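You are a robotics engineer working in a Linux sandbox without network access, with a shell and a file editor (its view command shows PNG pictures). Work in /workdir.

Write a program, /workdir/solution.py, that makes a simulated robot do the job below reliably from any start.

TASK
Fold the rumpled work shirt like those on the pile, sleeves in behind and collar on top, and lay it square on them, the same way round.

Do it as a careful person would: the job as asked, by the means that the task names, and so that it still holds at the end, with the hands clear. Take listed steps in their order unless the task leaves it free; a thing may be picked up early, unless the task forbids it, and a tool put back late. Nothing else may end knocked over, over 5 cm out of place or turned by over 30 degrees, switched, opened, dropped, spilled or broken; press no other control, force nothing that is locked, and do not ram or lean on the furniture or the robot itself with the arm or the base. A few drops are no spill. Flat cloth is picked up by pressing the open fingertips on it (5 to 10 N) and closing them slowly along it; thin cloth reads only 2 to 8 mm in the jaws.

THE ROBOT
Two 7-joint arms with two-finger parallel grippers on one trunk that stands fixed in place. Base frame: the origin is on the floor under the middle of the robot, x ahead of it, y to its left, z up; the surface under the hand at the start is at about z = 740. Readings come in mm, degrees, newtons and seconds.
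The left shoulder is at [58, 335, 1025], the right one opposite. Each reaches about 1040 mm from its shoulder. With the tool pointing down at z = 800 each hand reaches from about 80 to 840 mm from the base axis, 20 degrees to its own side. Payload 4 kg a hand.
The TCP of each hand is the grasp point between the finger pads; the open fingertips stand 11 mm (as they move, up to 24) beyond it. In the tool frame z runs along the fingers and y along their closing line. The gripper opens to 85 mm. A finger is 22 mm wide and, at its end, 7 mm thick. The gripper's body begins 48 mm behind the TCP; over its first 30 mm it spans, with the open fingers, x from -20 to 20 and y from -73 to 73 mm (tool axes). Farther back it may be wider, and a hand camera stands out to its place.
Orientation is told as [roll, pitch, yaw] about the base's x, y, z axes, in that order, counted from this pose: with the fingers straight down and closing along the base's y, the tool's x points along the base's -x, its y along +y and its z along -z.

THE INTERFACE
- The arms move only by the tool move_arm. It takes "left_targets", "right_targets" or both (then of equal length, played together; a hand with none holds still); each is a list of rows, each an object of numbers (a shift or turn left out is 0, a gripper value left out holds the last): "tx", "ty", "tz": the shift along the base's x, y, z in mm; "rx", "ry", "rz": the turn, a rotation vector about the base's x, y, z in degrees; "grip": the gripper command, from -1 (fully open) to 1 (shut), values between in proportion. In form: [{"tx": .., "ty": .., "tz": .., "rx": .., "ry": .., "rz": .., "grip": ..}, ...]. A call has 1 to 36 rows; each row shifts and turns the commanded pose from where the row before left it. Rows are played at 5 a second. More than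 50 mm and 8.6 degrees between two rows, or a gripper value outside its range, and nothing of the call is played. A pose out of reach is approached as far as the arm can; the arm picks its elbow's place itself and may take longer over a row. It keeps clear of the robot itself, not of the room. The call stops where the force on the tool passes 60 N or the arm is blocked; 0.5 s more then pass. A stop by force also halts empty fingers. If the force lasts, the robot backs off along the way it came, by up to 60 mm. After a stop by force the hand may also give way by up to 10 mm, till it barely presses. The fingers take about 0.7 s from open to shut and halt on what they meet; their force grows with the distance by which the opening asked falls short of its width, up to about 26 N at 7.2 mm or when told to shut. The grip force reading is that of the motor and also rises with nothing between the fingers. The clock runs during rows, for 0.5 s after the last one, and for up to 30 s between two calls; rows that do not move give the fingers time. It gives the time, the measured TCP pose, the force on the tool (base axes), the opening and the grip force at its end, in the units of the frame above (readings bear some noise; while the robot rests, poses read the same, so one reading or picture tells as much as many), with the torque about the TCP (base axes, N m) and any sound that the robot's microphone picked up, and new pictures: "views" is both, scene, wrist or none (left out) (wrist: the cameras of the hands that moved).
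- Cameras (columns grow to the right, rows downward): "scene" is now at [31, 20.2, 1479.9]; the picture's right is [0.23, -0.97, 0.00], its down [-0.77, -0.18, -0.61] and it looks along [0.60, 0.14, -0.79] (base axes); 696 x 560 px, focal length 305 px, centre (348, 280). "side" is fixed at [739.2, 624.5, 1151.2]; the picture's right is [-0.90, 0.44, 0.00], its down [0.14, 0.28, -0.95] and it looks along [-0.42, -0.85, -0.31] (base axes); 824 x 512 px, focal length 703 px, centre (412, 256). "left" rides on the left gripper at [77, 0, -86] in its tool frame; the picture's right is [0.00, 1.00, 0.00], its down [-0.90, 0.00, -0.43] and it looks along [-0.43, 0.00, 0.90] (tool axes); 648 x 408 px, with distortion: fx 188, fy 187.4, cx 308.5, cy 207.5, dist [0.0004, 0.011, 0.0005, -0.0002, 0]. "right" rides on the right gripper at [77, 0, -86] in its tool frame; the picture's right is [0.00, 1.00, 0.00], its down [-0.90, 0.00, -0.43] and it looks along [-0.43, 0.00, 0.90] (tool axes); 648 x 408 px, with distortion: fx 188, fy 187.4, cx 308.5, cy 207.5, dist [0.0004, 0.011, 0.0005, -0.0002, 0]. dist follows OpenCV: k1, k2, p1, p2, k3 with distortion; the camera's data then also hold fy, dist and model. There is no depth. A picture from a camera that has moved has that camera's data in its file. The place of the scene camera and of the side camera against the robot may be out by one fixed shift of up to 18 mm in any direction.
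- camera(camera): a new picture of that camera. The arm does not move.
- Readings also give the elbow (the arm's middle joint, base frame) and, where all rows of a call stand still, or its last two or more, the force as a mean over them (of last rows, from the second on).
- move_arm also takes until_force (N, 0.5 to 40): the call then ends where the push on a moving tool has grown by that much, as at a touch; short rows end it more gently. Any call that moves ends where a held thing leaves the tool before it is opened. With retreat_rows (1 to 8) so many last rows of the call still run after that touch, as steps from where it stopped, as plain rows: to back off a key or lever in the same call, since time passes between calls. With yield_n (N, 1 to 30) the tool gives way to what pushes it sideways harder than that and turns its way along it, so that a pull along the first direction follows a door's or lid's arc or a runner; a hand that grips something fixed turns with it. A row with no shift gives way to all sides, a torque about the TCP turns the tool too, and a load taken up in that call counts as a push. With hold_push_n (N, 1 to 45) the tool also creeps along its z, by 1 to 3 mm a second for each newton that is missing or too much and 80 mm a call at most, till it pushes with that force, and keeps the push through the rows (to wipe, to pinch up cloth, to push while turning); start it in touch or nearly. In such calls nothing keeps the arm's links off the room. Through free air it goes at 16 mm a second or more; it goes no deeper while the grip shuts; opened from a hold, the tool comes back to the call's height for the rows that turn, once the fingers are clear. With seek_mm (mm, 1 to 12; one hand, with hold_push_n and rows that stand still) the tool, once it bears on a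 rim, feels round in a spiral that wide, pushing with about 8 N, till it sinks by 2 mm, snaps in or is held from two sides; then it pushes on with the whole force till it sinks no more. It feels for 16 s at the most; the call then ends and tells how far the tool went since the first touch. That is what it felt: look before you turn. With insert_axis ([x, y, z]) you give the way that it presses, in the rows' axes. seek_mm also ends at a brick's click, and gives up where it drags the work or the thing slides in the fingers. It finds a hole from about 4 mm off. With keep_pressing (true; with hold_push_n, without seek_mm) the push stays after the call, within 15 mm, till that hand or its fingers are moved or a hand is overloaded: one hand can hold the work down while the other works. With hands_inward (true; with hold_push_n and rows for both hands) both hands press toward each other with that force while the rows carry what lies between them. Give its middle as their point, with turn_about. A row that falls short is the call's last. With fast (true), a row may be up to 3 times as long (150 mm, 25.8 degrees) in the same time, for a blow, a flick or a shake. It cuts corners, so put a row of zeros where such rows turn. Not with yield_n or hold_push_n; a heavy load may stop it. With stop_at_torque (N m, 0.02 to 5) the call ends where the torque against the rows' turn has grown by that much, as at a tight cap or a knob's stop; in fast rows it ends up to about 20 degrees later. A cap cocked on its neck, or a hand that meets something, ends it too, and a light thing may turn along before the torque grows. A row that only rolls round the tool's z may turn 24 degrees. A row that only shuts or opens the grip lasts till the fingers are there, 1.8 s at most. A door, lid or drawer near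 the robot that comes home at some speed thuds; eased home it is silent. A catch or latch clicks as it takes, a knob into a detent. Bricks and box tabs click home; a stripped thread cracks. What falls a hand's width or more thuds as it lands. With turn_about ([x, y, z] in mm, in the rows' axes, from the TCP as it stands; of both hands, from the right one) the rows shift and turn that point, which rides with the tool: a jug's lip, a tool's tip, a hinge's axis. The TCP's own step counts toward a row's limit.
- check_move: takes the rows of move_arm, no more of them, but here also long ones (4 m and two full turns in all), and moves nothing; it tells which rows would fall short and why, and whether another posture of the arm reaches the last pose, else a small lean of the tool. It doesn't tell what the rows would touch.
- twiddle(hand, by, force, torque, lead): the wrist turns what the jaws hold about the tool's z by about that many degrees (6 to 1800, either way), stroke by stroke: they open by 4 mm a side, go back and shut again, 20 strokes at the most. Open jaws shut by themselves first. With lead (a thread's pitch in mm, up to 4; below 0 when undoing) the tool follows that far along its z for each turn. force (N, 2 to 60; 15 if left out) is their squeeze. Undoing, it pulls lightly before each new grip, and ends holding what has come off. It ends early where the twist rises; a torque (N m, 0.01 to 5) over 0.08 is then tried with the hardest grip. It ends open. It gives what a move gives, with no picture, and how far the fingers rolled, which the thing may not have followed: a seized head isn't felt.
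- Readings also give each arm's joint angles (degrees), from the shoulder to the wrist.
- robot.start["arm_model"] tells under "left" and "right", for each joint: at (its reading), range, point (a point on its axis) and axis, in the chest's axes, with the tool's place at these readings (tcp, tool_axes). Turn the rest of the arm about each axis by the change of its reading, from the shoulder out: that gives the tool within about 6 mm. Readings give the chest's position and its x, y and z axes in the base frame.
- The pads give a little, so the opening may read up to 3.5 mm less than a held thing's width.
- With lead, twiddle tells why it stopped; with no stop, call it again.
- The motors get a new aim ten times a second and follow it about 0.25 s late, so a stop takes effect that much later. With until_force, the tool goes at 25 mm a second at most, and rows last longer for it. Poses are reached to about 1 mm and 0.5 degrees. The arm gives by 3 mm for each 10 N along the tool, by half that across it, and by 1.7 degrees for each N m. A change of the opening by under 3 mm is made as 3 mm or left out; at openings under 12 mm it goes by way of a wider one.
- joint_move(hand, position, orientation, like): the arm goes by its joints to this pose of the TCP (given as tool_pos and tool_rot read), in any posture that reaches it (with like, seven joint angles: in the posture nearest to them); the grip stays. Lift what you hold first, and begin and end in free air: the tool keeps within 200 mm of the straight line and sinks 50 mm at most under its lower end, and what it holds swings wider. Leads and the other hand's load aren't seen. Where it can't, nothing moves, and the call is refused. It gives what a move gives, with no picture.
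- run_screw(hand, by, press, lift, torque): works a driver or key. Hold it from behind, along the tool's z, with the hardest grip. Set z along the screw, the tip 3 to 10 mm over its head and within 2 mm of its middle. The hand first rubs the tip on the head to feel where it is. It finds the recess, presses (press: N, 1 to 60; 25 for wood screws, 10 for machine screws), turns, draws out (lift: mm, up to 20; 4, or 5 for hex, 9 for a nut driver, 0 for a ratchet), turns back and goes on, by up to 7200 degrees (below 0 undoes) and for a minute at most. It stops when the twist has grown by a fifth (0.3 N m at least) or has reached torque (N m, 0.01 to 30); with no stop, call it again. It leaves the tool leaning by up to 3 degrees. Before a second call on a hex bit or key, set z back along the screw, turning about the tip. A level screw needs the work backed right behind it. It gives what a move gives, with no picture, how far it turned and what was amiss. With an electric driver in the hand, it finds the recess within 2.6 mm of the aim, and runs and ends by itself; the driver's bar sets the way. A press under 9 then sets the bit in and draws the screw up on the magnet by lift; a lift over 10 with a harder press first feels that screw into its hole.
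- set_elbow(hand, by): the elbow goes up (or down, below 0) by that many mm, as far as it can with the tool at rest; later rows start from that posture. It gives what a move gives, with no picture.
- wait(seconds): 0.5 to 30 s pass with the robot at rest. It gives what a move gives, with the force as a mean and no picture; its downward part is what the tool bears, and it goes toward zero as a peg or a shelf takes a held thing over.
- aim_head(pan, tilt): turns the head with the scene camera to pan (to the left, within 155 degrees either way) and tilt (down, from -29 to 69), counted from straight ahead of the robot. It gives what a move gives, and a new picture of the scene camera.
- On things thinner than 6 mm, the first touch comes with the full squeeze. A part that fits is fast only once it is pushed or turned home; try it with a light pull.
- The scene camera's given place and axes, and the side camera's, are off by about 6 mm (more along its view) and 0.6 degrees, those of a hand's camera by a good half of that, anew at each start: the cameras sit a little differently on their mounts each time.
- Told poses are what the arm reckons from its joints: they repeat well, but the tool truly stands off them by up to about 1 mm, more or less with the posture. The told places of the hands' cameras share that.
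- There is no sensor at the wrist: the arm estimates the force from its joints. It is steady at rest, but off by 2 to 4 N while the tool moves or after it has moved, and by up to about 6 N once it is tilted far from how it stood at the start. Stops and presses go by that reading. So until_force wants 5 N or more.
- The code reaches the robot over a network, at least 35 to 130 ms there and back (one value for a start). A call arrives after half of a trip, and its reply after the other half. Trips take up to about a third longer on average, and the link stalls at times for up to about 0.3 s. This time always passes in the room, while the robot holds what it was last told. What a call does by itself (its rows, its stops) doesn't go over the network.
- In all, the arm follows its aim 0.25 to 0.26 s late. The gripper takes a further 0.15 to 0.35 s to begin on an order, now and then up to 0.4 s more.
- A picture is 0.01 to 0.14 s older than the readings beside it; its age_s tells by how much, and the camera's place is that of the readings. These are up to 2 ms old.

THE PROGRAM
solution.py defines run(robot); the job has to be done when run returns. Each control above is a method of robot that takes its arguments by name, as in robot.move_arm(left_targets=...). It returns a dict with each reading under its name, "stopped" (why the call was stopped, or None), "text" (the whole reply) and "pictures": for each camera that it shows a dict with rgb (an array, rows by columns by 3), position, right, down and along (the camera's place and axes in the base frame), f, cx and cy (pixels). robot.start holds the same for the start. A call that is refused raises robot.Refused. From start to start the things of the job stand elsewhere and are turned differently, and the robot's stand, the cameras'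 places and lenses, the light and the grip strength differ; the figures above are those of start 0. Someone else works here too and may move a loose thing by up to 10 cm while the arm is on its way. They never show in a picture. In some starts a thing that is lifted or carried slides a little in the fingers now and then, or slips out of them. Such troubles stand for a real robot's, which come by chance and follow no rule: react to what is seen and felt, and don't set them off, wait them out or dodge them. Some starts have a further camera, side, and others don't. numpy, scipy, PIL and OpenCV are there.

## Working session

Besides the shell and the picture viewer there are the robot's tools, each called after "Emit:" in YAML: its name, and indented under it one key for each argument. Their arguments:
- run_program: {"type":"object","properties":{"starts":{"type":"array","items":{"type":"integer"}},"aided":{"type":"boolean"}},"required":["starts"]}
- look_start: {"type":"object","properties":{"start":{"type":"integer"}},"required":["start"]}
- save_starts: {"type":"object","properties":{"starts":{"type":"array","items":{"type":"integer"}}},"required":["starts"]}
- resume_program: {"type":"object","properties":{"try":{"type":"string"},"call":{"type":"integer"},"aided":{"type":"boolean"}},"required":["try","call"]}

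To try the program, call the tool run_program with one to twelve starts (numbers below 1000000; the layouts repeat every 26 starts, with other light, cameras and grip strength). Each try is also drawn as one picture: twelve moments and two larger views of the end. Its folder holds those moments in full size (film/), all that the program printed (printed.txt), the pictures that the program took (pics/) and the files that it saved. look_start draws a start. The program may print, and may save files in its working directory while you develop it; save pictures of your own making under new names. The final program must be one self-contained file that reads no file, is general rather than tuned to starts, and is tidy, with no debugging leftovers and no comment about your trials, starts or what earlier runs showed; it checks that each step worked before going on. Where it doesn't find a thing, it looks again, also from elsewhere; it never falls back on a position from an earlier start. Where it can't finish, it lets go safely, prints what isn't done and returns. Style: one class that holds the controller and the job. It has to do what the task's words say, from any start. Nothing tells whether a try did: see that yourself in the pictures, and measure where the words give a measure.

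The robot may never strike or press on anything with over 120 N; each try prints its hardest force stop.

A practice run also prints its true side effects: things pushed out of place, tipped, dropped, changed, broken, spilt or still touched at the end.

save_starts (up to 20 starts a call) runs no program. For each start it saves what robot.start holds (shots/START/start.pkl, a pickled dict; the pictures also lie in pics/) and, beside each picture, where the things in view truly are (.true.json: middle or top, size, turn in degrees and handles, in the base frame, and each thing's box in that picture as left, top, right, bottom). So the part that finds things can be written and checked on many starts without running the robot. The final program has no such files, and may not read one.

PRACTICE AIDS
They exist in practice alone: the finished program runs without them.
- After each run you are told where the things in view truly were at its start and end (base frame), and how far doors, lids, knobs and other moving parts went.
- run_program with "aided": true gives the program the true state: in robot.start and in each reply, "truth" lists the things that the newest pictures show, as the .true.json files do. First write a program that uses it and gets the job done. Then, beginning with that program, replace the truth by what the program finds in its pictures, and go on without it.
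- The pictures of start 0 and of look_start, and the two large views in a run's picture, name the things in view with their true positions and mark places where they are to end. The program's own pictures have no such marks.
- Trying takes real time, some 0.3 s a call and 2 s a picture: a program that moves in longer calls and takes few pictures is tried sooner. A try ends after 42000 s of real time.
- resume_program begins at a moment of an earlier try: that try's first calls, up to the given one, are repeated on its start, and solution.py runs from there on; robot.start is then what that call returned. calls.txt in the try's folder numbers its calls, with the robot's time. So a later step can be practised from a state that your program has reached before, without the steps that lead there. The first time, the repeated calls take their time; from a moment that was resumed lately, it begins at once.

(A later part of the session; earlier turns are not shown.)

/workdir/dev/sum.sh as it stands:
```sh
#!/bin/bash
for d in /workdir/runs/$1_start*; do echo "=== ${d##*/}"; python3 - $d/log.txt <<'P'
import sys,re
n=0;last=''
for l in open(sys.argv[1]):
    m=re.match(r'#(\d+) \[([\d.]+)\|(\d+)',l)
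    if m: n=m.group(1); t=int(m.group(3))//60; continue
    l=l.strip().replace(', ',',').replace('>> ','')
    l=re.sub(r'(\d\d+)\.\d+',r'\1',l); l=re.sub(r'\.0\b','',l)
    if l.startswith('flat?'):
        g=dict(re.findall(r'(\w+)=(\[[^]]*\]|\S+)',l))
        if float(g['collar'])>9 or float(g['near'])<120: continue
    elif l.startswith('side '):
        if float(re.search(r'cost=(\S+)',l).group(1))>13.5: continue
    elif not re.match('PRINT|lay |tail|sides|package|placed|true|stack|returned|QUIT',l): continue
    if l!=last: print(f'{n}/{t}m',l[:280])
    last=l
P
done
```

```bash
cd /workdir && dev/sum.sh 024
```

```text
=== 024_start44
45/12m tail y=170 tail=[567,294] half=327
63/33m tail y=170 tail=[560,113] half=360
84/50m tail y=170 tail=[534,153] half=360
90/56m side sign=1 pose=[990,581,201] cost=12 expected=1 up=0
90/56m side sign=-1 pose=[980,312,153] cost=12 expected=1 up=0
94/58m lay held=[[-255,558],[-236,10]] span=550 fold=0 back=[174,160]
100/65m flat? pose=[542,218,67] collar=7.1 length=577 skew=6 hem=6 near=248 far=200 up=0 creases=0.023 excess=[23,153]
100/65m side sign=-1 pose=[678,745,252] cost=13 expected=1 up=0
114/74m tail y=170 tail=[493,188] half=360
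119/80m flat? pose=[860,158,95] collar=8.2 length=623 skew=0.211 hem=14 near=203 far=37 up=0 creases=0.031 excess=[-71,-85]
133/88m tail y=170 tail=[561,133] half=360
139/92m flat? pose=[1007,88,120] collar=5.8 length=685 skew=1.2 hem=26 near=123 far=-95 up=0 creases=0.011 excess=[1.1,-179]
153/100m tail y=170 tail=[577,134] half=360
153/100m QUIT
=== 024_start60
40/12m tail y=-152 tail=[515,-39] half=333
45/19m flat? pose=[948,-175,135] collar=2.6 length=620 skew=3.3 hem=2.5 near=232 far=-171 up=0 creases=0.017 excess=[104,-225]
45/19m side sign=-1 pose=[968,-176,138] cost=9.4 expected=1 up=0
48/22m lay held=[[-248,557],[-241,47]] span=550 fold=0 back=[174,160]
53/28m flat? pose=[595,-324,91] collar=1.3 length=650 skew=2.1 hem=3.7 near=236 far=231 up=1 creases=0.007 excess=[110,103]
58/31m lay held=[[-252,560],[-228,24]] span=562 fold=1 back=[174,160]
64/38m flat? pose=[589,-322,90] collar=2 length=652 skew=3.6 hem=1 near=243 far=134 up=0 creases=0 excess=[9.2,9.1]
71/43m sides held=[[-304,532],[-229,5.9]] stops=[3.2,-31] pose=[589,-322,90] error=[-5.8,-4.4] edges=[[-115,132],[-121,138],[-123,142],[-123,136],[-119,138]] neck=[-4.4,650]
80/50m package pose=[593,-11,92] edges=[[-130,135],[-133,135],[-137,135],[-138,136],[-138,138],[-138,140],[-135,139]] ends=[[2.1,336],[0.4,355],[-0.7,334],[0.2,344],[-1.2,323]] neck=[-6.3,334]
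80/50m PRINT The folded shirt measures 275 by 358 mm.
97/53m stack pose=[593,-11,92] held=[[117,32],[-114,34]] hang=312
105/66m true corners=[[139,170],[-148,133],[-129,-176],[122,-170]] centre=[-0.2,-13] neck=[3,170] own=[[-47,98],[100,124],[25,95],[-59,59]] top=46
105/66m placed edges=[[-134,129],[-139,131],[-146,137],[-149,143],[-150,144]] ends=[[-193,154],[-191,179],[-186,173],[-176,196],[-174,177]] print=[-2.3,12] slant=3.8 creases=0.024
105/66m PRINT On the pile it overhangs by 13 mm,and its print is 8 mm out of place.
112/67m true corners=[[139,170],[-148,133],[-129,-176],[122,-170]] centre=[-0.2,-13] neck=[3,170] own=[[-47,98],[100,124],[25,95],[-59,59]] top=46
121/69m true corners=[[140,169],[-147,131],[-127,-178],[124,-170]] centre=[0.8,-15] neck=[3.4,170] own=[[-47,97],[100,125],[26,94],[-58,58]] top=46
121/69m returned pose=[539,-710,19] home=[538,-708,19]
123/69m PRINT The shirt lies folded on the pile.
=== 024_start72
42/12m tail y=-260 tail=[548,-161] half=340
61/31m tail y=-260 tail=[565,-320] half=360
66/37m flat? pose=[916,-246,161] collar=5.5 length=567 skew=26 hem=7.4 near=238 far=-121 up=0 creases=0.061 excess=[47,9.5]
66/37m side sign=1 pose=[985,93,218] cost=2.7 expected=1 up=0
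78/45m tail y=-260 tail=[529,-277] half=360
97/59m tail y=-260 tail=[542,-277] half=360
102/65m side sign=1 pose=[1018,139,236] cost=4.1 expected=1 up=0
116/73m tail y=-260 tail=[439,-298] half=360
121/78m flat? pose=[961,-274,136] collar=3.9 length=548 skew=5.4 hem=23 near=227 far=-56 up=0 creases=0.018 excess=[122,-102]
121/78m side sign=-1 pose=[1033,-323,138] cost=5.9 expected=1 up=0
126/80m lay held=[[-255,563],[-226,8.8]] span=550 fold=0 back=[174,160]
132/85m flat? pose=[653,-408,95] collar=2.8 length=613 skew=0.585 hem=10 near=223 far=204 up=1 creases=0.092 excess=[120,76]
138/88m lay held=[[-242,531],[-222,50]] span=562 fold=1 back=[174,160]
145/93m flat? pose=[683,-440,91] collar=1.6 length=649 skew=1.4 hem=0.538 near=235 far=111 up=0 creases=0.007 excess=[-4.4,-11]
156/98m sides held=[[-306,517],[-229,11]] stops=[-8.4,-52] pose=[683,-440,91] error=[-11,-2] edges=[[-130,109],[-131,117],[-128,124],[-125,126],[-117,130]] neck=[0.4,646]
159/101m QUIT
=== 024_start73
42/15m tail y=-203 tail=[498,-105] half=340
47/22m side sign=1 pose=[1031,250,241] cost=13 expected=1 up=0
82/55m PRINT Spreading the shirt again: the lowest corner could not be pinched.
103/75m tail y=-203 tail=[510,110] half=233
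108/80m flat? pose=[936,-61,148] collar=7.3 length=610 skew=17 hem=9.7 near=282 far=-102 up=0 creases=0.127 excess=[-66,-123]
122/88m tail y=-203 tail=[548,-207] half=340
127/91m side sign=-1 pose=[1001,-250,147] cost=9.3 expected=1 up=0
133/93m lay held=[[-252,558],[-208,63]] span=550 fold=0 back=[174,160]
138/97m flat? pose=[642,-373,95] collar=7.1 length=585 skew=1.4 hem=4.2 near=222 far=190 up=1 creases=0.157 excess=[96,66]
144/100m QUIT
=== 024_start79
41/14m tail y=-158 tail=[592,-39] half=330
46/22m flat? pose=[1069,-207,134] collar=4.6 length=651 skew=7.9 hem=6.1 near=245 far=-194 up=0 creases=0 excess=[65,-258]
46/22m side sign=-1 pose=[1058,-187,137] cost=7.8 expected=1 up=0
52/24m lay held=[[-249,558],[-234,26]] span=550 fold=0 back=[174,160]
59/32m flat? pose=[630,-322,91] collar=1.3 length=644 skew=1.3 hem=1.6 near=238 far=229 up=1 creases=0.041 excess=[111,101]
66/34m lay held=[[-254,559],[-228,15]] span=562 fold=1 back=[174,160]
73/40m flat? pose=[658,-328,91] collar=2.1 length=651 skew=5.7 hem=0.156 near=241 far=138 up=0 creases=0.031 excess=[11,10]
84/46m sides held=[[-309,557],[-229,10]] stops=[11,-30] pose=[658,-328,91] error=[-13,-11] edges=[[-109,130],[-113,139],[-114,141],[-113,140],[-111,142]] neck=[-1.2,650]
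93/52m package pose=[661,-13,90] edges=[[-128,131],[-130,129],[-130,130],[-131,130],[-131,130],[-130,131],[-132,131]] ends=[[0.6,340],[0.1,352],[-0.7,329],[0.5,334],[2.2,320]] neck=[-11,330]
93/52m PRINT The folded shirt measures 262 by 356 mm.
111/59m stack pose=[661,-13,90] held=[[113,35],[-111,33]] hang=311
120/70m true corners=[[164,153],[-130,141],[-128,-176],[125,-173]] centre=[9.2,-14] neck=[22,169] own=[[-68,111],[128,127],[104,99],[-73,82]] top=41
120/70m placed edges=[[-138,131],[-136,139],[-140,151],[-147,162],[-140,165]] ends=[[-180,156],[-183,172],[-183,170],[-176,179],[-174,173]] print=[12,15] slant=-0.984 creases=0.042
120/70m PRINT On the pile it overhangs by 26 mm,and its print is 13 mm out of place.
126/70m true corners=[[164,153],[-130,141],[-128,-176],[125,-173]] centre=[9.2,-14] neck=[22,169] own=[[-68,111],[128,127],[104,99],[-73,82]] top=41
136/73m true corners=[[166,151],[-129,143],[-130,-174],[123,-174]] centre=[8.5,-13] neck=[24,168] own=[[-67,113],[130,125],[105,98],[-72,83]] top=41
136/73m returned pose=[684,-655,11] home=[681,-654,10]
138/73m PRINT The shirt lies folded on the pile.
=== 024_start90
42/11m tail y=-98 tail=[643,7] half=337
47/17m flat? pose=[847,-216,81] collar=7.8 length=640 skew=1.9 hem=5.5 near=242 far=-11 up=0 creases=0.018 excess=[-159,-100]
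47/17m side sign=1 pose=[942,406,257] cost=12 expected=0 up=0
70/36m tail y=-98 tail=[534,-111] half=360
91/52m tail y=-98 tail=[548,-80] half=360
97/58m flat? pose=[665,-220,76] collar=4.2 length=660 skew=2.7 hem=3.7 near=226 far=148 up=0 creases=0.064 excess=[-18,69]
103/59m lay held=[[-251,559],[-228,24]] span=562 fold=0 back=[174,160]
109/65m flat? pose=[703,-261,92] collar=1.4 length=631 skew=2.4 hem=6.7 near=204 far=226 up=1 creases=0.07 excess=[107,98]
113/66m lay held=[[-239,543],[-225,34]] span=562 fold=1 back=[174,160]
120/72m flat? pose=[717,-265,90] collar=1 length=646 skew=0.868 hem=2.6 near=217 far=130 up=0 creases=0.069 excess=[4.8,6.8]
127/73m lay held=[[-251,560],[-228,19]] span=562 fold=0 back=[178,166]
133/79m flat? pose=[705,-257,91] collar=2.4 length=635 skew=0.927 hem=5.5 near=203 far=223 up=1 creases=0.098 excess=[100,94]
139/80m lay held=[[-240,549],[-226,30]] span=562 fold=1 back=[178,166]
146/86m flat? pose=[732,-262,92] collar=0.831 length=645 skew=0.47 hem=2.9 near=219 far=111 up=0 creases=0.031 excess=[-5.9,-15]
156/90m sides held=[[-299,516],[-228,20]] stops=[-16,-57] pose=[732,-262,92] error=[-29,-3.7] edges=[[-132,105],[-136,108],[-114,116],[-106,122],[-97,128]] neck=[-0.5,645]
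156/90m PRINT Attempt 1 did not work out: the sides are not folded straight.
165/91m flat? pose=[842,-263,89] collar=7.8 length=629 skew=14 hem=1.5 near=238 far=-7.5 up=0 creases=0.14 excess=[-139,-136]
178/98m tail y=-98 tail=[582,-81] half=360
179/100m QUIT
```

```bash
cd /workdir; wc -l src/base.py; cat src/base.py | sed -n 1,420p
```

```text
1182 src/base.py
"""Spread out a rumpled T-shirt, fold it like those on the pile and lay it on them."""
import re

import cv2
import numpy as np
from scipy.optimize import minimize
from scipy.spatial.transform import Rotation

HANDS = ("left", "right")
SHOULDER = {"left": np.array([58.0, 335.0, 1025.0]), "right": np.array([58.0, -335.0, 1025.0])}
UPPER_ARM, FOREARM, WRIST_TO_TIPS, TCP_TO_TIPS, CAMERA_OUT = 421.0, 314.0, 332.0, 22.0, 77.0
TABLE, TABLE_DEPTH, PILE_TOP = 740.0, 720.0, 779.0
UP = np.array([0.0, 0.0, 1.0])
LEANS = np.radians(np.arange(-40, 121))

# Top view of the table: rows run toward the robot, columns to its right.
CELL, X_MAX, Y_MAX = 2.0, 1140.0, 1100.0
MAP_X, MAP_Y = np.meshgrid(np.arange(X_MAX, 100, -CELL), np.arange(Y_MAX, -Y_MAX, -CELL), indexing="ij")

# Half outlines in mm (across, toward the collar): the shirt from its hem, a folded one from its middle.
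SHIRT = np.array([(0, 0), (240, 0), (240, 400), (292, 395), (365, 525), (207, 600), (88, 645), (75, 660),
                  (40, 644), (0, 640)], float)
FOLDED = np.array([(0, -179), (115, -176), (134, -165), (138, 140), (88, 165), (75, 180), (40, 166), (0, 163)], float)
FOLD, FOLDED_LENGTH = 140.0, 368.0  # half the width of a folded shirt, and its length
SIDE_FOLD = np.array([133.0, 129.0])  # the sides are folded deeper at shoulder and hem, as they open when hung
GROWTH = 19.0  # a folded shirt gets this much longer by being hung from its fold
PRINT = np.array([0.0, 4.0])  # where the print lies on a folded shirt
TOLERANCE = 25.0
SHOULDER_HOLD = np.array([262.0, 574.0])  # where the sleeve's upper edge is in line with the side seam
HEAP_PINCH = {"width": 56.0, "scoop": 8.0, "descent": (170, 80, 50, 25, 10)}
RIGHT, LEFT, NEAR = 1e5 * np.array([(-0.2, -1.0), (-0.2, 1.0), (-1.0, 0.4)])  # points far off that way
ATTEMPTS, MOST_LAYS = 4, 24

BLUE = 0.33  # cloth is at least this much bluer than the table
ONE_LAYER, TWO_LAYERS, ALL_LAYERS = 1.1, 2.0, 5.0  # the least that the jaws read with so much cloth in them
NEAREST_HANG = 240.0  # hanging cloth stays this far ahead of the robot's middle


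class Setback(Exception):
    """A step did not work out."""


class Slip(Setback):
    """A hand that should hold cloth is empty."""


def unit(v):
    return np.asarray(v, float) / (np.linalg.norm(v) + 1e-9)


def heading(v):
    return float(np.degrees(np.arctan2(v[1], v[0])))


def toward(degrees):
    return np.array([np.cos(np.radians(degrees)), np.sin(np.radians(degrees))])


def wrap(degrees, period=360.0):
    return (degrees + period / 2) % period - period / 2


def above(xy, height):
    return np.array([xy[0], xy[1], TABLE + height])


def whole(half):
    """The closed outline that has this right half."""
    return np.vstack([half, half[-2::-1] * [-1, 1]])


def sample(line, step=10.0):
    """Evenly spaced points of a counter-clockwise line, and their outward normals."""
    points, normals = [], []
    for a, b in zip(line[:-1], line[1:]):
        count = max(1, int(round(np.linalg.norm(b - a) / step)))
        points += [a + (b - a) * (i + 0.5) / count for i in range(count)]
        normals += [unit([b[1] - a[1], a[0] - b[0]])] * count
    return np.array(points), np.array(normals)


def to_cell(xy):
    xy = np.asarray(xy, float)
    return np.stack([Y_MAX - xy[..., 1], X_MAX - xy[..., 0]], -1) / CELL


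def to_xy(cell):
    cell = np.asarray(cell, float)
    return np.stack([X_MAX - cell[..., 1] * CELL, Y_MAX - cell[..., 0] * CELL], -1)


def region(polygon, grow=0.0):
    """The map cells inside a polygon, or within `grow` mm of it."""
    mask = np.zeros(MAP_X.shape, np.uint8)
    corners = [np.round(to_cell(polygon)).astype(np.int32)]
    cv2.fillPoly(mask, corners, 1)
    if grow:
        cv2.polylines(mask, corners, True, 1, int(2 * grow / CELL))
    return mask > 0


def outlines(mask, least_area):
    """The outer outlines of a mask's patches in the base frame, largest first."""
    mask = cv2.morphologyEx(mask.astype(np.uint8), cv2.MORPH_OPEN, np.ones((3, 3), np.uint8))
    found = cv2.findContours(mask, cv2.RETR_EXTERNAL, cv2.CHAIN_APPROX_NONE)[0]
    found = sorted(found, key=cv2.contourArea, reverse=True)
    return [to_xy(c[:, 0]) for c in found if cv2.contourArea(c) * CELL ** 2 >= least_area]


def centre(outline):
    moments = cv2.moments(np.float32(outline))
    return np.array([moments["m10"], moments["m01"]]) / moments["m00"]


def depth_map(outline):
    """For each map cell, how far it lies inside the outline (negative outside)."""
    inside = region(outline).astype(np.uint8)
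    return CELL * (cv2.distanceTransform(inside, cv2.DIST_L2, 5) - cv2.distanceTransform(1 - inside, cv2.DIST_L2, 5))


def lookup(image, xy):
    cells = to_cell(xy).astype(np.float32).reshape(-1, np.shape(xy)[-2], 2)
    values = cv2.remap(image, cells, None, cv2.INTER_LINEAR, borderMode=cv2.BORDER_REPLICATE)
    return values.reshape(np.shape(xy)[:-1])


def place(pose, points):
    """Pattern points on the table; a pose is (x, y, heading of the collar)."""
    along = toward(pose[2])
    return np.asarray(pose[:2]) + np.asarray(points, float) @ np.array([[along[1], -along[0]], along])


def unplace(pose, points):
    along = toward(pose[2])
    return (np.asarray(points, float) - pose[:2]) @ np.array([[along[1], -along[0]], along]).T


def misfit(depth, inner, outer, cap):
    """How badly points 6 mm inside and outside a pattern's edge agree with a depth map."""
    error = (np.abs(lookup(depth, inner) - 6) + np.abs(lookup(depth, outer) + 6)) / 2
    return np.minimum(error, cap).mean(-1)


def refine(depth, edge, pose, cap=15.0):
    """The pose near the given one at which a pattern's edge fits best, and its misfit."""
    inner, outer = edge[0] - 6 * edge[1], edge[0] + 6 * edge[1]
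    middle = edge[0].mean(0)
    start = np.append(place(pose, middle), pose[2])
    best = minimize(lambda p: misfit(depth, place(p, inner - middle), place(p, outer - middle), cap), start,
                    method="Nelder-Mead", options={"initial_simplex": start + np.vstack([np.zeros(3), np.diag([8, 8, 3])]),
                                                   "xatol": 0.2, "fatol": 0.01})
    return np.append(place(best.x, -middle), best.x[2]), float(best.fun)


def search(depth, outline, edge, anchor, headings):
    """The best pose of a pattern's edge with its anchor point somewhere on the outline."""
    spots = outline[::5, None]
    tried = []
    for angle in headings:
        inner, outer = (place((0, 0, angle), edge[0] + side * edge[1] - anchor) for side in (-6, 6))
        cost = misfit(depth, spots + inner, spots + outer, 80.0)
        tried.append((cost.min(), angle, spots[cost.argmin(), 0] - place((0, 0, angle), anchor)))
    tried.sort(key=lambda entry: entry[0])
    return min((refine(depth, edge, (*origin, angle), 80.0) for _, angle, origin in tried[:4]), key=lambda fit: fit[1])


def project(picture, points):
    """Pixel places of base-frame points, and whether each lies well in front of the camera."""
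    rays = (points - picture["position"]).astype(np.float32)
    ahead = rays @ np.float32(picture["along"])
    seen = ahead > 0.45 * np.linalg.norm(rays, axis=-1)
    ahead = np.maximum(ahead, 1.0)
    x, y = rays @ np.float32(picture["right"]) / ahead, rays @ np.float32(picture["down"]) / ahead
    x, y = np.clip(x, -3, 3), np.clip(y, -3, 3)
    k1, k2, p1, p2, k3 = picture.get("dist", np.zeros(5))
    r2 = x * x + y * y
    radial = 1 + r2 * (k1 + r2 * (k2 + r2 * k3))
    u = picture["cx"] + picture["f"] * (x * radial + 2 * p1 * x * y + p2 * (r2 + 2 * x * x))
    v = picture["cy"] + picture.get("fy", picture["f"]) * (y * radial + p1 * (r2 + 2 * y * y) + 2 * p2 * x * y)
    return u.astype(np.float32), v.astype(np.float32), seen


def table_tint(tints):
    """The typical value among those near to grey, which is the table in this camera's colour cast."""
    tint = 0.05
    for reach in (0.3, 0.2):
        near = tints[np.abs(tints - tint) < reach]
        tint = np.median(near) if len(near) else tint
    return tint


def top_view(pictures, height):
    """Hand-camera pictures merged on a level plane: colours, and how much bluer than the table they are."""
    points = np.dstack([MAP_X, MAP_Y, np.full_like(MAP_X, height)])
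    total = np.zeros(MAP_X.shape + (4,), np.float32)
    weights = np.full(MAP_X.shape, 1e-12, np.float32)
    for picture in pictures:
        u, v, seen = project(picture, points)
        clear_rows = picture["cy"] + 0.13 * picture["f"]  # the gripper fills the rows below
        margin = np.minimum(np.minimum(u, picture["rgb"].shape[1] - 1 - u), np.minimum(v, clear_rows - v))
        nearness = 2e5 / ((points - picture["position"]) ** 2).sum(-1)
        weight = (np.clip(margin / 15, 0, 1) * seen * nearness ** 4).astype(np.float32)
        smooth = cv2.GaussianBlur(picture["rgb"].astype(np.float32), (0, 0), 0.7)
        colours = cv2.remap(smooth, u, v, cv2.INTER_LINEAR)
        blue = np.log((colours[..., 2] + 6) / (colours[..., 0] + 6))
        blue -= table_tint(blue[(weight > 0.004) & (MAP_X > 380) & (MAP_X < 900)])
        total += weight[..., None] * np.dstack([colours, blue])
        weights += weight
    total /= weights[..., None]
    return total[..., :3], total[..., 3]


def least_lean(hand, tip, outward, duck=0.0):
    """The least lean of the fingers toward `outward` (degrees) with which the arm reaches `tip`, or None.

    With `duck` (up to 1) the hand leans more, which keeps its wrist from under the other arm.
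    """
    wanted = duck * np.clip((np.linalg.norm((tip - SHOULDER[hand])[:2]) - 400) / 10, 0, 40)
    leans = LEANS[np.argsort(np.abs(LEANS - np.radians(wanted)), kind="stable")]
    fingers = np.column_stack([np.outer(np.sin(leans), outward), -np.cos(leans)])
    wrist = tip - WRIST_TO_TIPS * fingers - SHOULDER[hand]
    reach = np.linalg.norm(wrist, axis=1)
    level = np.copysign(np.hypot(wrist[:, 0], wrist[:, 1]) + 1e-6, wrist[:, :2] @ (tip - SHOULDER[hand])[:2])
    bend = np.arccos(np.clip((reach ** 2 + FOREARM ** 2 - UPPER_ARM ** 2) / (2 * reach * FOREARM), -1, 1))
    rise = np.arctan2(wrist[:, 2], level) - bend
    forearm = np.column_stack([wrist[:, :2] * (np.cos(rise) / level)[:, None], np.sin(rise)])
    fits = (reach < 718) & (reach > 275) & ((forearm * fingers).sum(1) > -0.25) & (rise - leans > -1.24)
    return float(np.degrees(leans[fits.argmax()])) if fits.any() else None


def leaning(outward, degrees):
    return Rotation.from_rotvec(np.array([outward[1], -outward[0], 0.0]) * degrees, degrees=True)


def attitude(hand, tip, yaw, duck=0.0):
    """The hand's orientation at `tip`: turned by `yaw`, and as upright as its reach allows."""
    offset = tip - SHOULDER[hand]
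    outward = unit(offset[:2])
    lean = least_lean(hand, tip, outward, duck)
    if lean is None:
        lean = np.degrees(np.arctan2(np.linalg.norm(offset[:2]), -offset[2]))
    return leaning(outward, lean) * Rotation.from_euler("z", yaw, degrees=True)


def reaching(hand, tip, orientation):
    """The orientation, leaned outward as far as it takes for the arm to reach `tip`."""
    offset = tip - SHOULDER[hand]
    leaned = (leaning(unit(offset[:2]), lean) * orientation for lean in range(60))
    return next((turn for turn in leaned if np.linalg.norm(offset + WRIST_TO_TIPS * turn.apply(UP)) < 722), orientation)


def yaw_for(hand, xy, closing):
    """Of the two yaws that close the fingers along `closing`, the one with the camera on the outer side."""
    neutral = heading(np.asarray(xy[:2]) - SHOULDER[hand][:2]) + 180
    return neutral + wrap(closing - 90 - neutral, 180)


def opening(width):
    return float(np.clip(1 - width / 42.5, -1, 1))


def retraction(width):
    """How far the fingertips stand back from the fingertip point at this opening."""
    return 55.15 - np.sqrt(57.15 ** 2 - (width / 2 - 5.5) ** 2)


class View:
    """The shirt as seen from above."""

    def __init__(self, colours, blue, outline):
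        self.colours, self.blue, self.outline = colours, blue, outline
        self.depth = depth_map(outline)

    def nearest(self, xy):
        return self.outline[np.linalg.norm(self.outline - xy, axis=1).argmin()]

    def farthest(self, direction):
        return self.outline[(self.outline @ direction).argmax()]

    def normal(self, xy):
        """The way out of the cloth at a point of the outline."""
        ring = np.array([toward(angle) for angle in range(0, 360, 10)])
        return -unit((np.clip(lookup(self.depth, xy + 35 * ring), -4, 4)[:, None] * ring).sum(0))

    def rim(self, xy, give=35.0, inset=13.0):
        """Where and how to pinch the rim nearest to a point: (place, closing heading, its leeway)."""
        point = self.nearest(xy)
        normal = self.normal(point)
        return point - inset * normal, heading(normal), give

    def follow(self, before, pose, guess):
        """The new pose of what lay at `pose` in an earlier view, by its outline."""
        return refine(self.depth, sample(unplace(pose, before.outline[::8])), guess)[0]

    def lettering(self):
        """The places of the white print on the chest."""
        inside = self.depth > 10
        if not inside.any():
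            return np.zeros((0, 2))
        red = self.colours[..., 0]
        white = inside & (red > 1.55 * np.median(red[inside])) & (self.blue < 0.6 * np.median(self.blue[inside]))
        return np.column_stack([MAP_X[white], MAP_Y[white]])

    def face_up(self, pose):
        return (np.linalg.norm(self.lettering() - place(pose, (0, 470)), axis=1) < 130).sum() > 40

    def side(self, sign):
        """Pose and misfit of the shirt's side seam, sleeve and shoulder: +1 right of the collar, -1 left of it."""
        points, normals = sample(np.vstack([(210, 0), SHIRT[1:]]))
        return search(self.depth, self.outline, (points * [sign, 1], normals * [sign, 1]),
                      np.array([240.0 * sign, 300.0]), range(0, 360, 6))

    def frame(self, guess, left=120.0):
        """Pose on the line from the hem's middle to the collar, hem corners, neck, and the collar's misfit.

        The shoulder line is matched for `left` mm to the left of the collar's middle.
        """
        points, normals = sample(whole(SHIRT), 6.0)
        top = (points[:, 1] > 500) & (points[:, 0] > -left) & (points[:, 0] < 120)
        collar, cost = min((refine(self.depth, (points[top], normals[top]), np.append(place(guess, shift), guess[2]))
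                            for shift in ((0, 0), (-25, 0), (25, 0), (0, -25))), key=lambda fit: fit[1])
        corners = {sign: self.farthest(place((0, 0, guess[2]), (sign, -1.3))) for sign in (1, -1)}
        hem, neck = (corners[1] + corners[-1]) / 2, place(collar, SHIRT[-1])
        return np.append(hem, heading(neck - hem)), corners, np.append(neck, collar[2]), cost

    def hem_corner(self, pose, sign):
        expected = place(pose, (240 * sign, 0))
        near = self.outline[np.linalg.norm(self.outline - expected, axis=1) < 110]
        return near[(near @ place((0, 0, pose[2]), (0.7 * sign, -1))).argmax()] if len(near) else self.nearest(expected)

    def package(self, guess):
        """The pose of the folded shirt: in the middle of its fold, heading between its sides."""
        fold = self.ends(guess, 0)[0]
        middles = [place(guess, (self.edges(guess, fold + along).mean(), fold + along)) for along in range(40, 261, 20)]
        direction = np.polyfit(np.arange(len(middles)), middles, 1)[0]
        pose = np.append(np.mean(middles, axis=0), heading(direction))
        return np.append(place(pose, (0, np.mean([self.ends(pose, across)[0] for across in (-90, 0, 90)]))), pose[2])

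    def length(self, pose):
        """From the fold of the folded shirt to the tips of its collar."""
        return max(self.ends(pose, across)[1] for across in range(-90, 91, 15))

    def edges(self, pose, along):
        """The outline's left and right end, across the shirt, at this distance from the hem."""
        points = unplace(pose, self.outline)
        across = points[np.abs(points[:, 1] - along) < 6, 0]
        return np.array([across.min(), across.max()]) if len(across) else np.zeros(2)

    def excess(self, pose, sign):
        """How far the fold of the right (+1) or left (-1) side lies outside its place, at the shoulder and the hem."""
        edges = np.array([[self.edges(pose, along) for along in stations] for stations in ((400, 460, 520), (60, 130, 200))])
        return sign * edges[..., int(sign > 0)].mean(1) - SIDE_FOLD

    def ends(self, pose, across):
        """The outline's lower and upper end, along the shirt, at this distance from its middle line."""
        points = unplace(pose, self.outline)
        along = points[np.abs(points[:, 0] - across) < 6, 1]
        return np.array([along.min(), along.max()]) if len(along) else np.zeros(2)

    def creases(self, pose, across, along):
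        """The share of a panel of the shirt that shows the dark lines of creases."""
        panel = region(place(pose, [(across[i], along[j]) for i, j in ((0, 0), (1, 0), (1, 1), (0, 1))]))
        shade = cv2.GaussianBlur(np.log(self.colours[..., 2] + 6), (0, 0), 1.5)
        dark = cv2.morphologyEx(shade, cv2.MORPH_BLACKHAT, np.ones((11, 11), np.uint8)) > 0.07
        return float(dark[panel & (self.depth > 12)].sum() / panel.sum())


class ShirtFolder:
    def __init__(self, robot):
        self.robot = robot
        self.state = dict(robot.start)
        self.yaw = {hand: 180.0 for hand in HANDS}
        self.duck = {hand: 0.0 for hand in HANDS}
        self.holding = set()
        self.edge = 230.0
        self.middle, self.room, self.left_end = 0.0, 760.0, 380.0
        self.pile = self.pile_home = None
        self.lays, self.on_pile, self.strict = 0, False, True
        self.turn_back = np.array([174.0, 160.0])  # how far shoulder and hem go back for the far fold
        self.turn_over = np.array([310.0, 270.0])  # added to the place of each hold, where it lands in the near fold
        self.bias = {hand: np.zeros(3) for hand in HANDS}

    # ---- moving ----

    def call(self, control, **arguments):
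        reply = getattr(self.robot, control)(**arguments)
        self.state.update(reply)
        for hand, picture in (reply.get("pictures") or {}).items():
            if hand in HANDS:
                picture["position"] = picture["position"] - self.orientation(hand).apply(self.bias[hand])
        return reply

    def orientation(self, hand):
        return Rotation.from_euler("xyz", self.state[hand + "_tool_rot"], degrees=True)

    def tip(self, hand):
        return np.array(self.state[hand + "_tool_pos"]) - TCP_TO_TIPS * self.orientation(hand).apply(UP)

    def swivel(self, hand):
        """By how many degrees the elbow stands turned from its highest place; positive is away from the other arm."""
        wrist = self.tip(hand) + WRIST_TO_TIPS * self.orientation(hand).apply(UP) - SHOULDER[hand]
        elbow = self.state[hand + "_elbow"] - SHOULDER[hand]
        sideways = unit(np.cross(UP, wrist))
        turn = np.degrees(np.arctan2(elbow @ sideways, elbow @ np.cross(unit(wrist), sideways)))
        return float(turn if hand == "left" else -turn)

    def play(self, poses, fast=False, views="none", resumed=0):
        """Take the hands through equally long lists of (fingertip point, orientation, grip or None)."""
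        most_mm, most_degrees = (100.0, 20.0) if fast else (49.5, 8.5)
        steps, stages = {hand: [] for hand in poses}, []
        last = {hand: (np.array(self.state[hand + "_tool_pos"]), self.orientation(hand)) for hand in poses}
        for number, stage in enumerate(zip(*poses.values())):
            changes = {}
            for hand, (tip, orientation, grip) in zip(poses, stage):
                orientation = reaching(hand, tip, orientation)
                tcp = tip + TCP_TO_TIPS * orientation.apply(UP)
                changes[hand] = (tcp - last[hand][0], (orientation * last[hand][1].inv()).as_rotvec(degrees=True), grip)
                last[hand] = (tcp, orientation)
            count = 1 + int(max(max(np.linalg.norm(shift) / most_mm, np.linalg.norm(turn) / most_degrees)
                                for shift, turn, _ in changes.values()))
```

```bash
cd /workdir; ls dev runs | head -150
```

```text
dev:
__pycache__
base_013.py
base_015.py
base_016.py
base_020.py
base_021.py
base_022.py
base_023.py
base_024.py
dry.py
ed.py
exp007.py
folds.py
geo.py
hangs.py
heaps.py
hems.py
kin.py
last.py
lays.py
lg.py
lib.py
loadview.py
maps.py
mock.py
mock2.py
montage.py
pics.py
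pilemeas.py
push.sh
pushtest.py
scenetop.py
sol_full.py
stages.py
stk.py
sum.sh
tws.py
vis.py
wrapper.py
zoom.py

runs:
003_start0
004_start0
004_start1
004_start10
004_start14
004_start16
004_start2
004_start22
004_start3
004_start4
004_start5
004_start6
004_start7
005_start0
005_start14
005_start15
005_start17
005_start23
005_start9
006_start0
006_start11
006_start13
006_start15
006_start17
006_start7
007_start0
007_start13
007_start15
007_start17
007_start7
007_start9
008_start7
009_start22
009_start24
009_start4
010_start24
010_start4
011_start1
011_start10
011_start12
011_start18
011_start19
011_start2
011_start20
011_start21
011_start22
011_start3
011_start6
011_start8
012_start11
012_start18
012_start22
012_start5
013_start0
013_start18
013_start21
013_start22
013_start6
013_start7
014_start1
014_start20
014_start22
014_start3
014_start6
014_start8
015_start1
015_start11
015_start21
015_start22
015_start6
015_start8
016_start1
016_start11
016_start18
016_start21
016_start22
016_start8
017_start12
017_start20
017_start22
017_start3
017_start6
017_start9
018_start100
018_start126
018_start152
018_start22
018_start48
018_start74
019_start20
019_start22
019_start3
019_start48
019_start74
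019_start9
020_start18
020_start21
020_start22
020_start3
020_start6
020_start8
021_start1
021_start11
021_start18
021_start21
021_start6
021_start8
```

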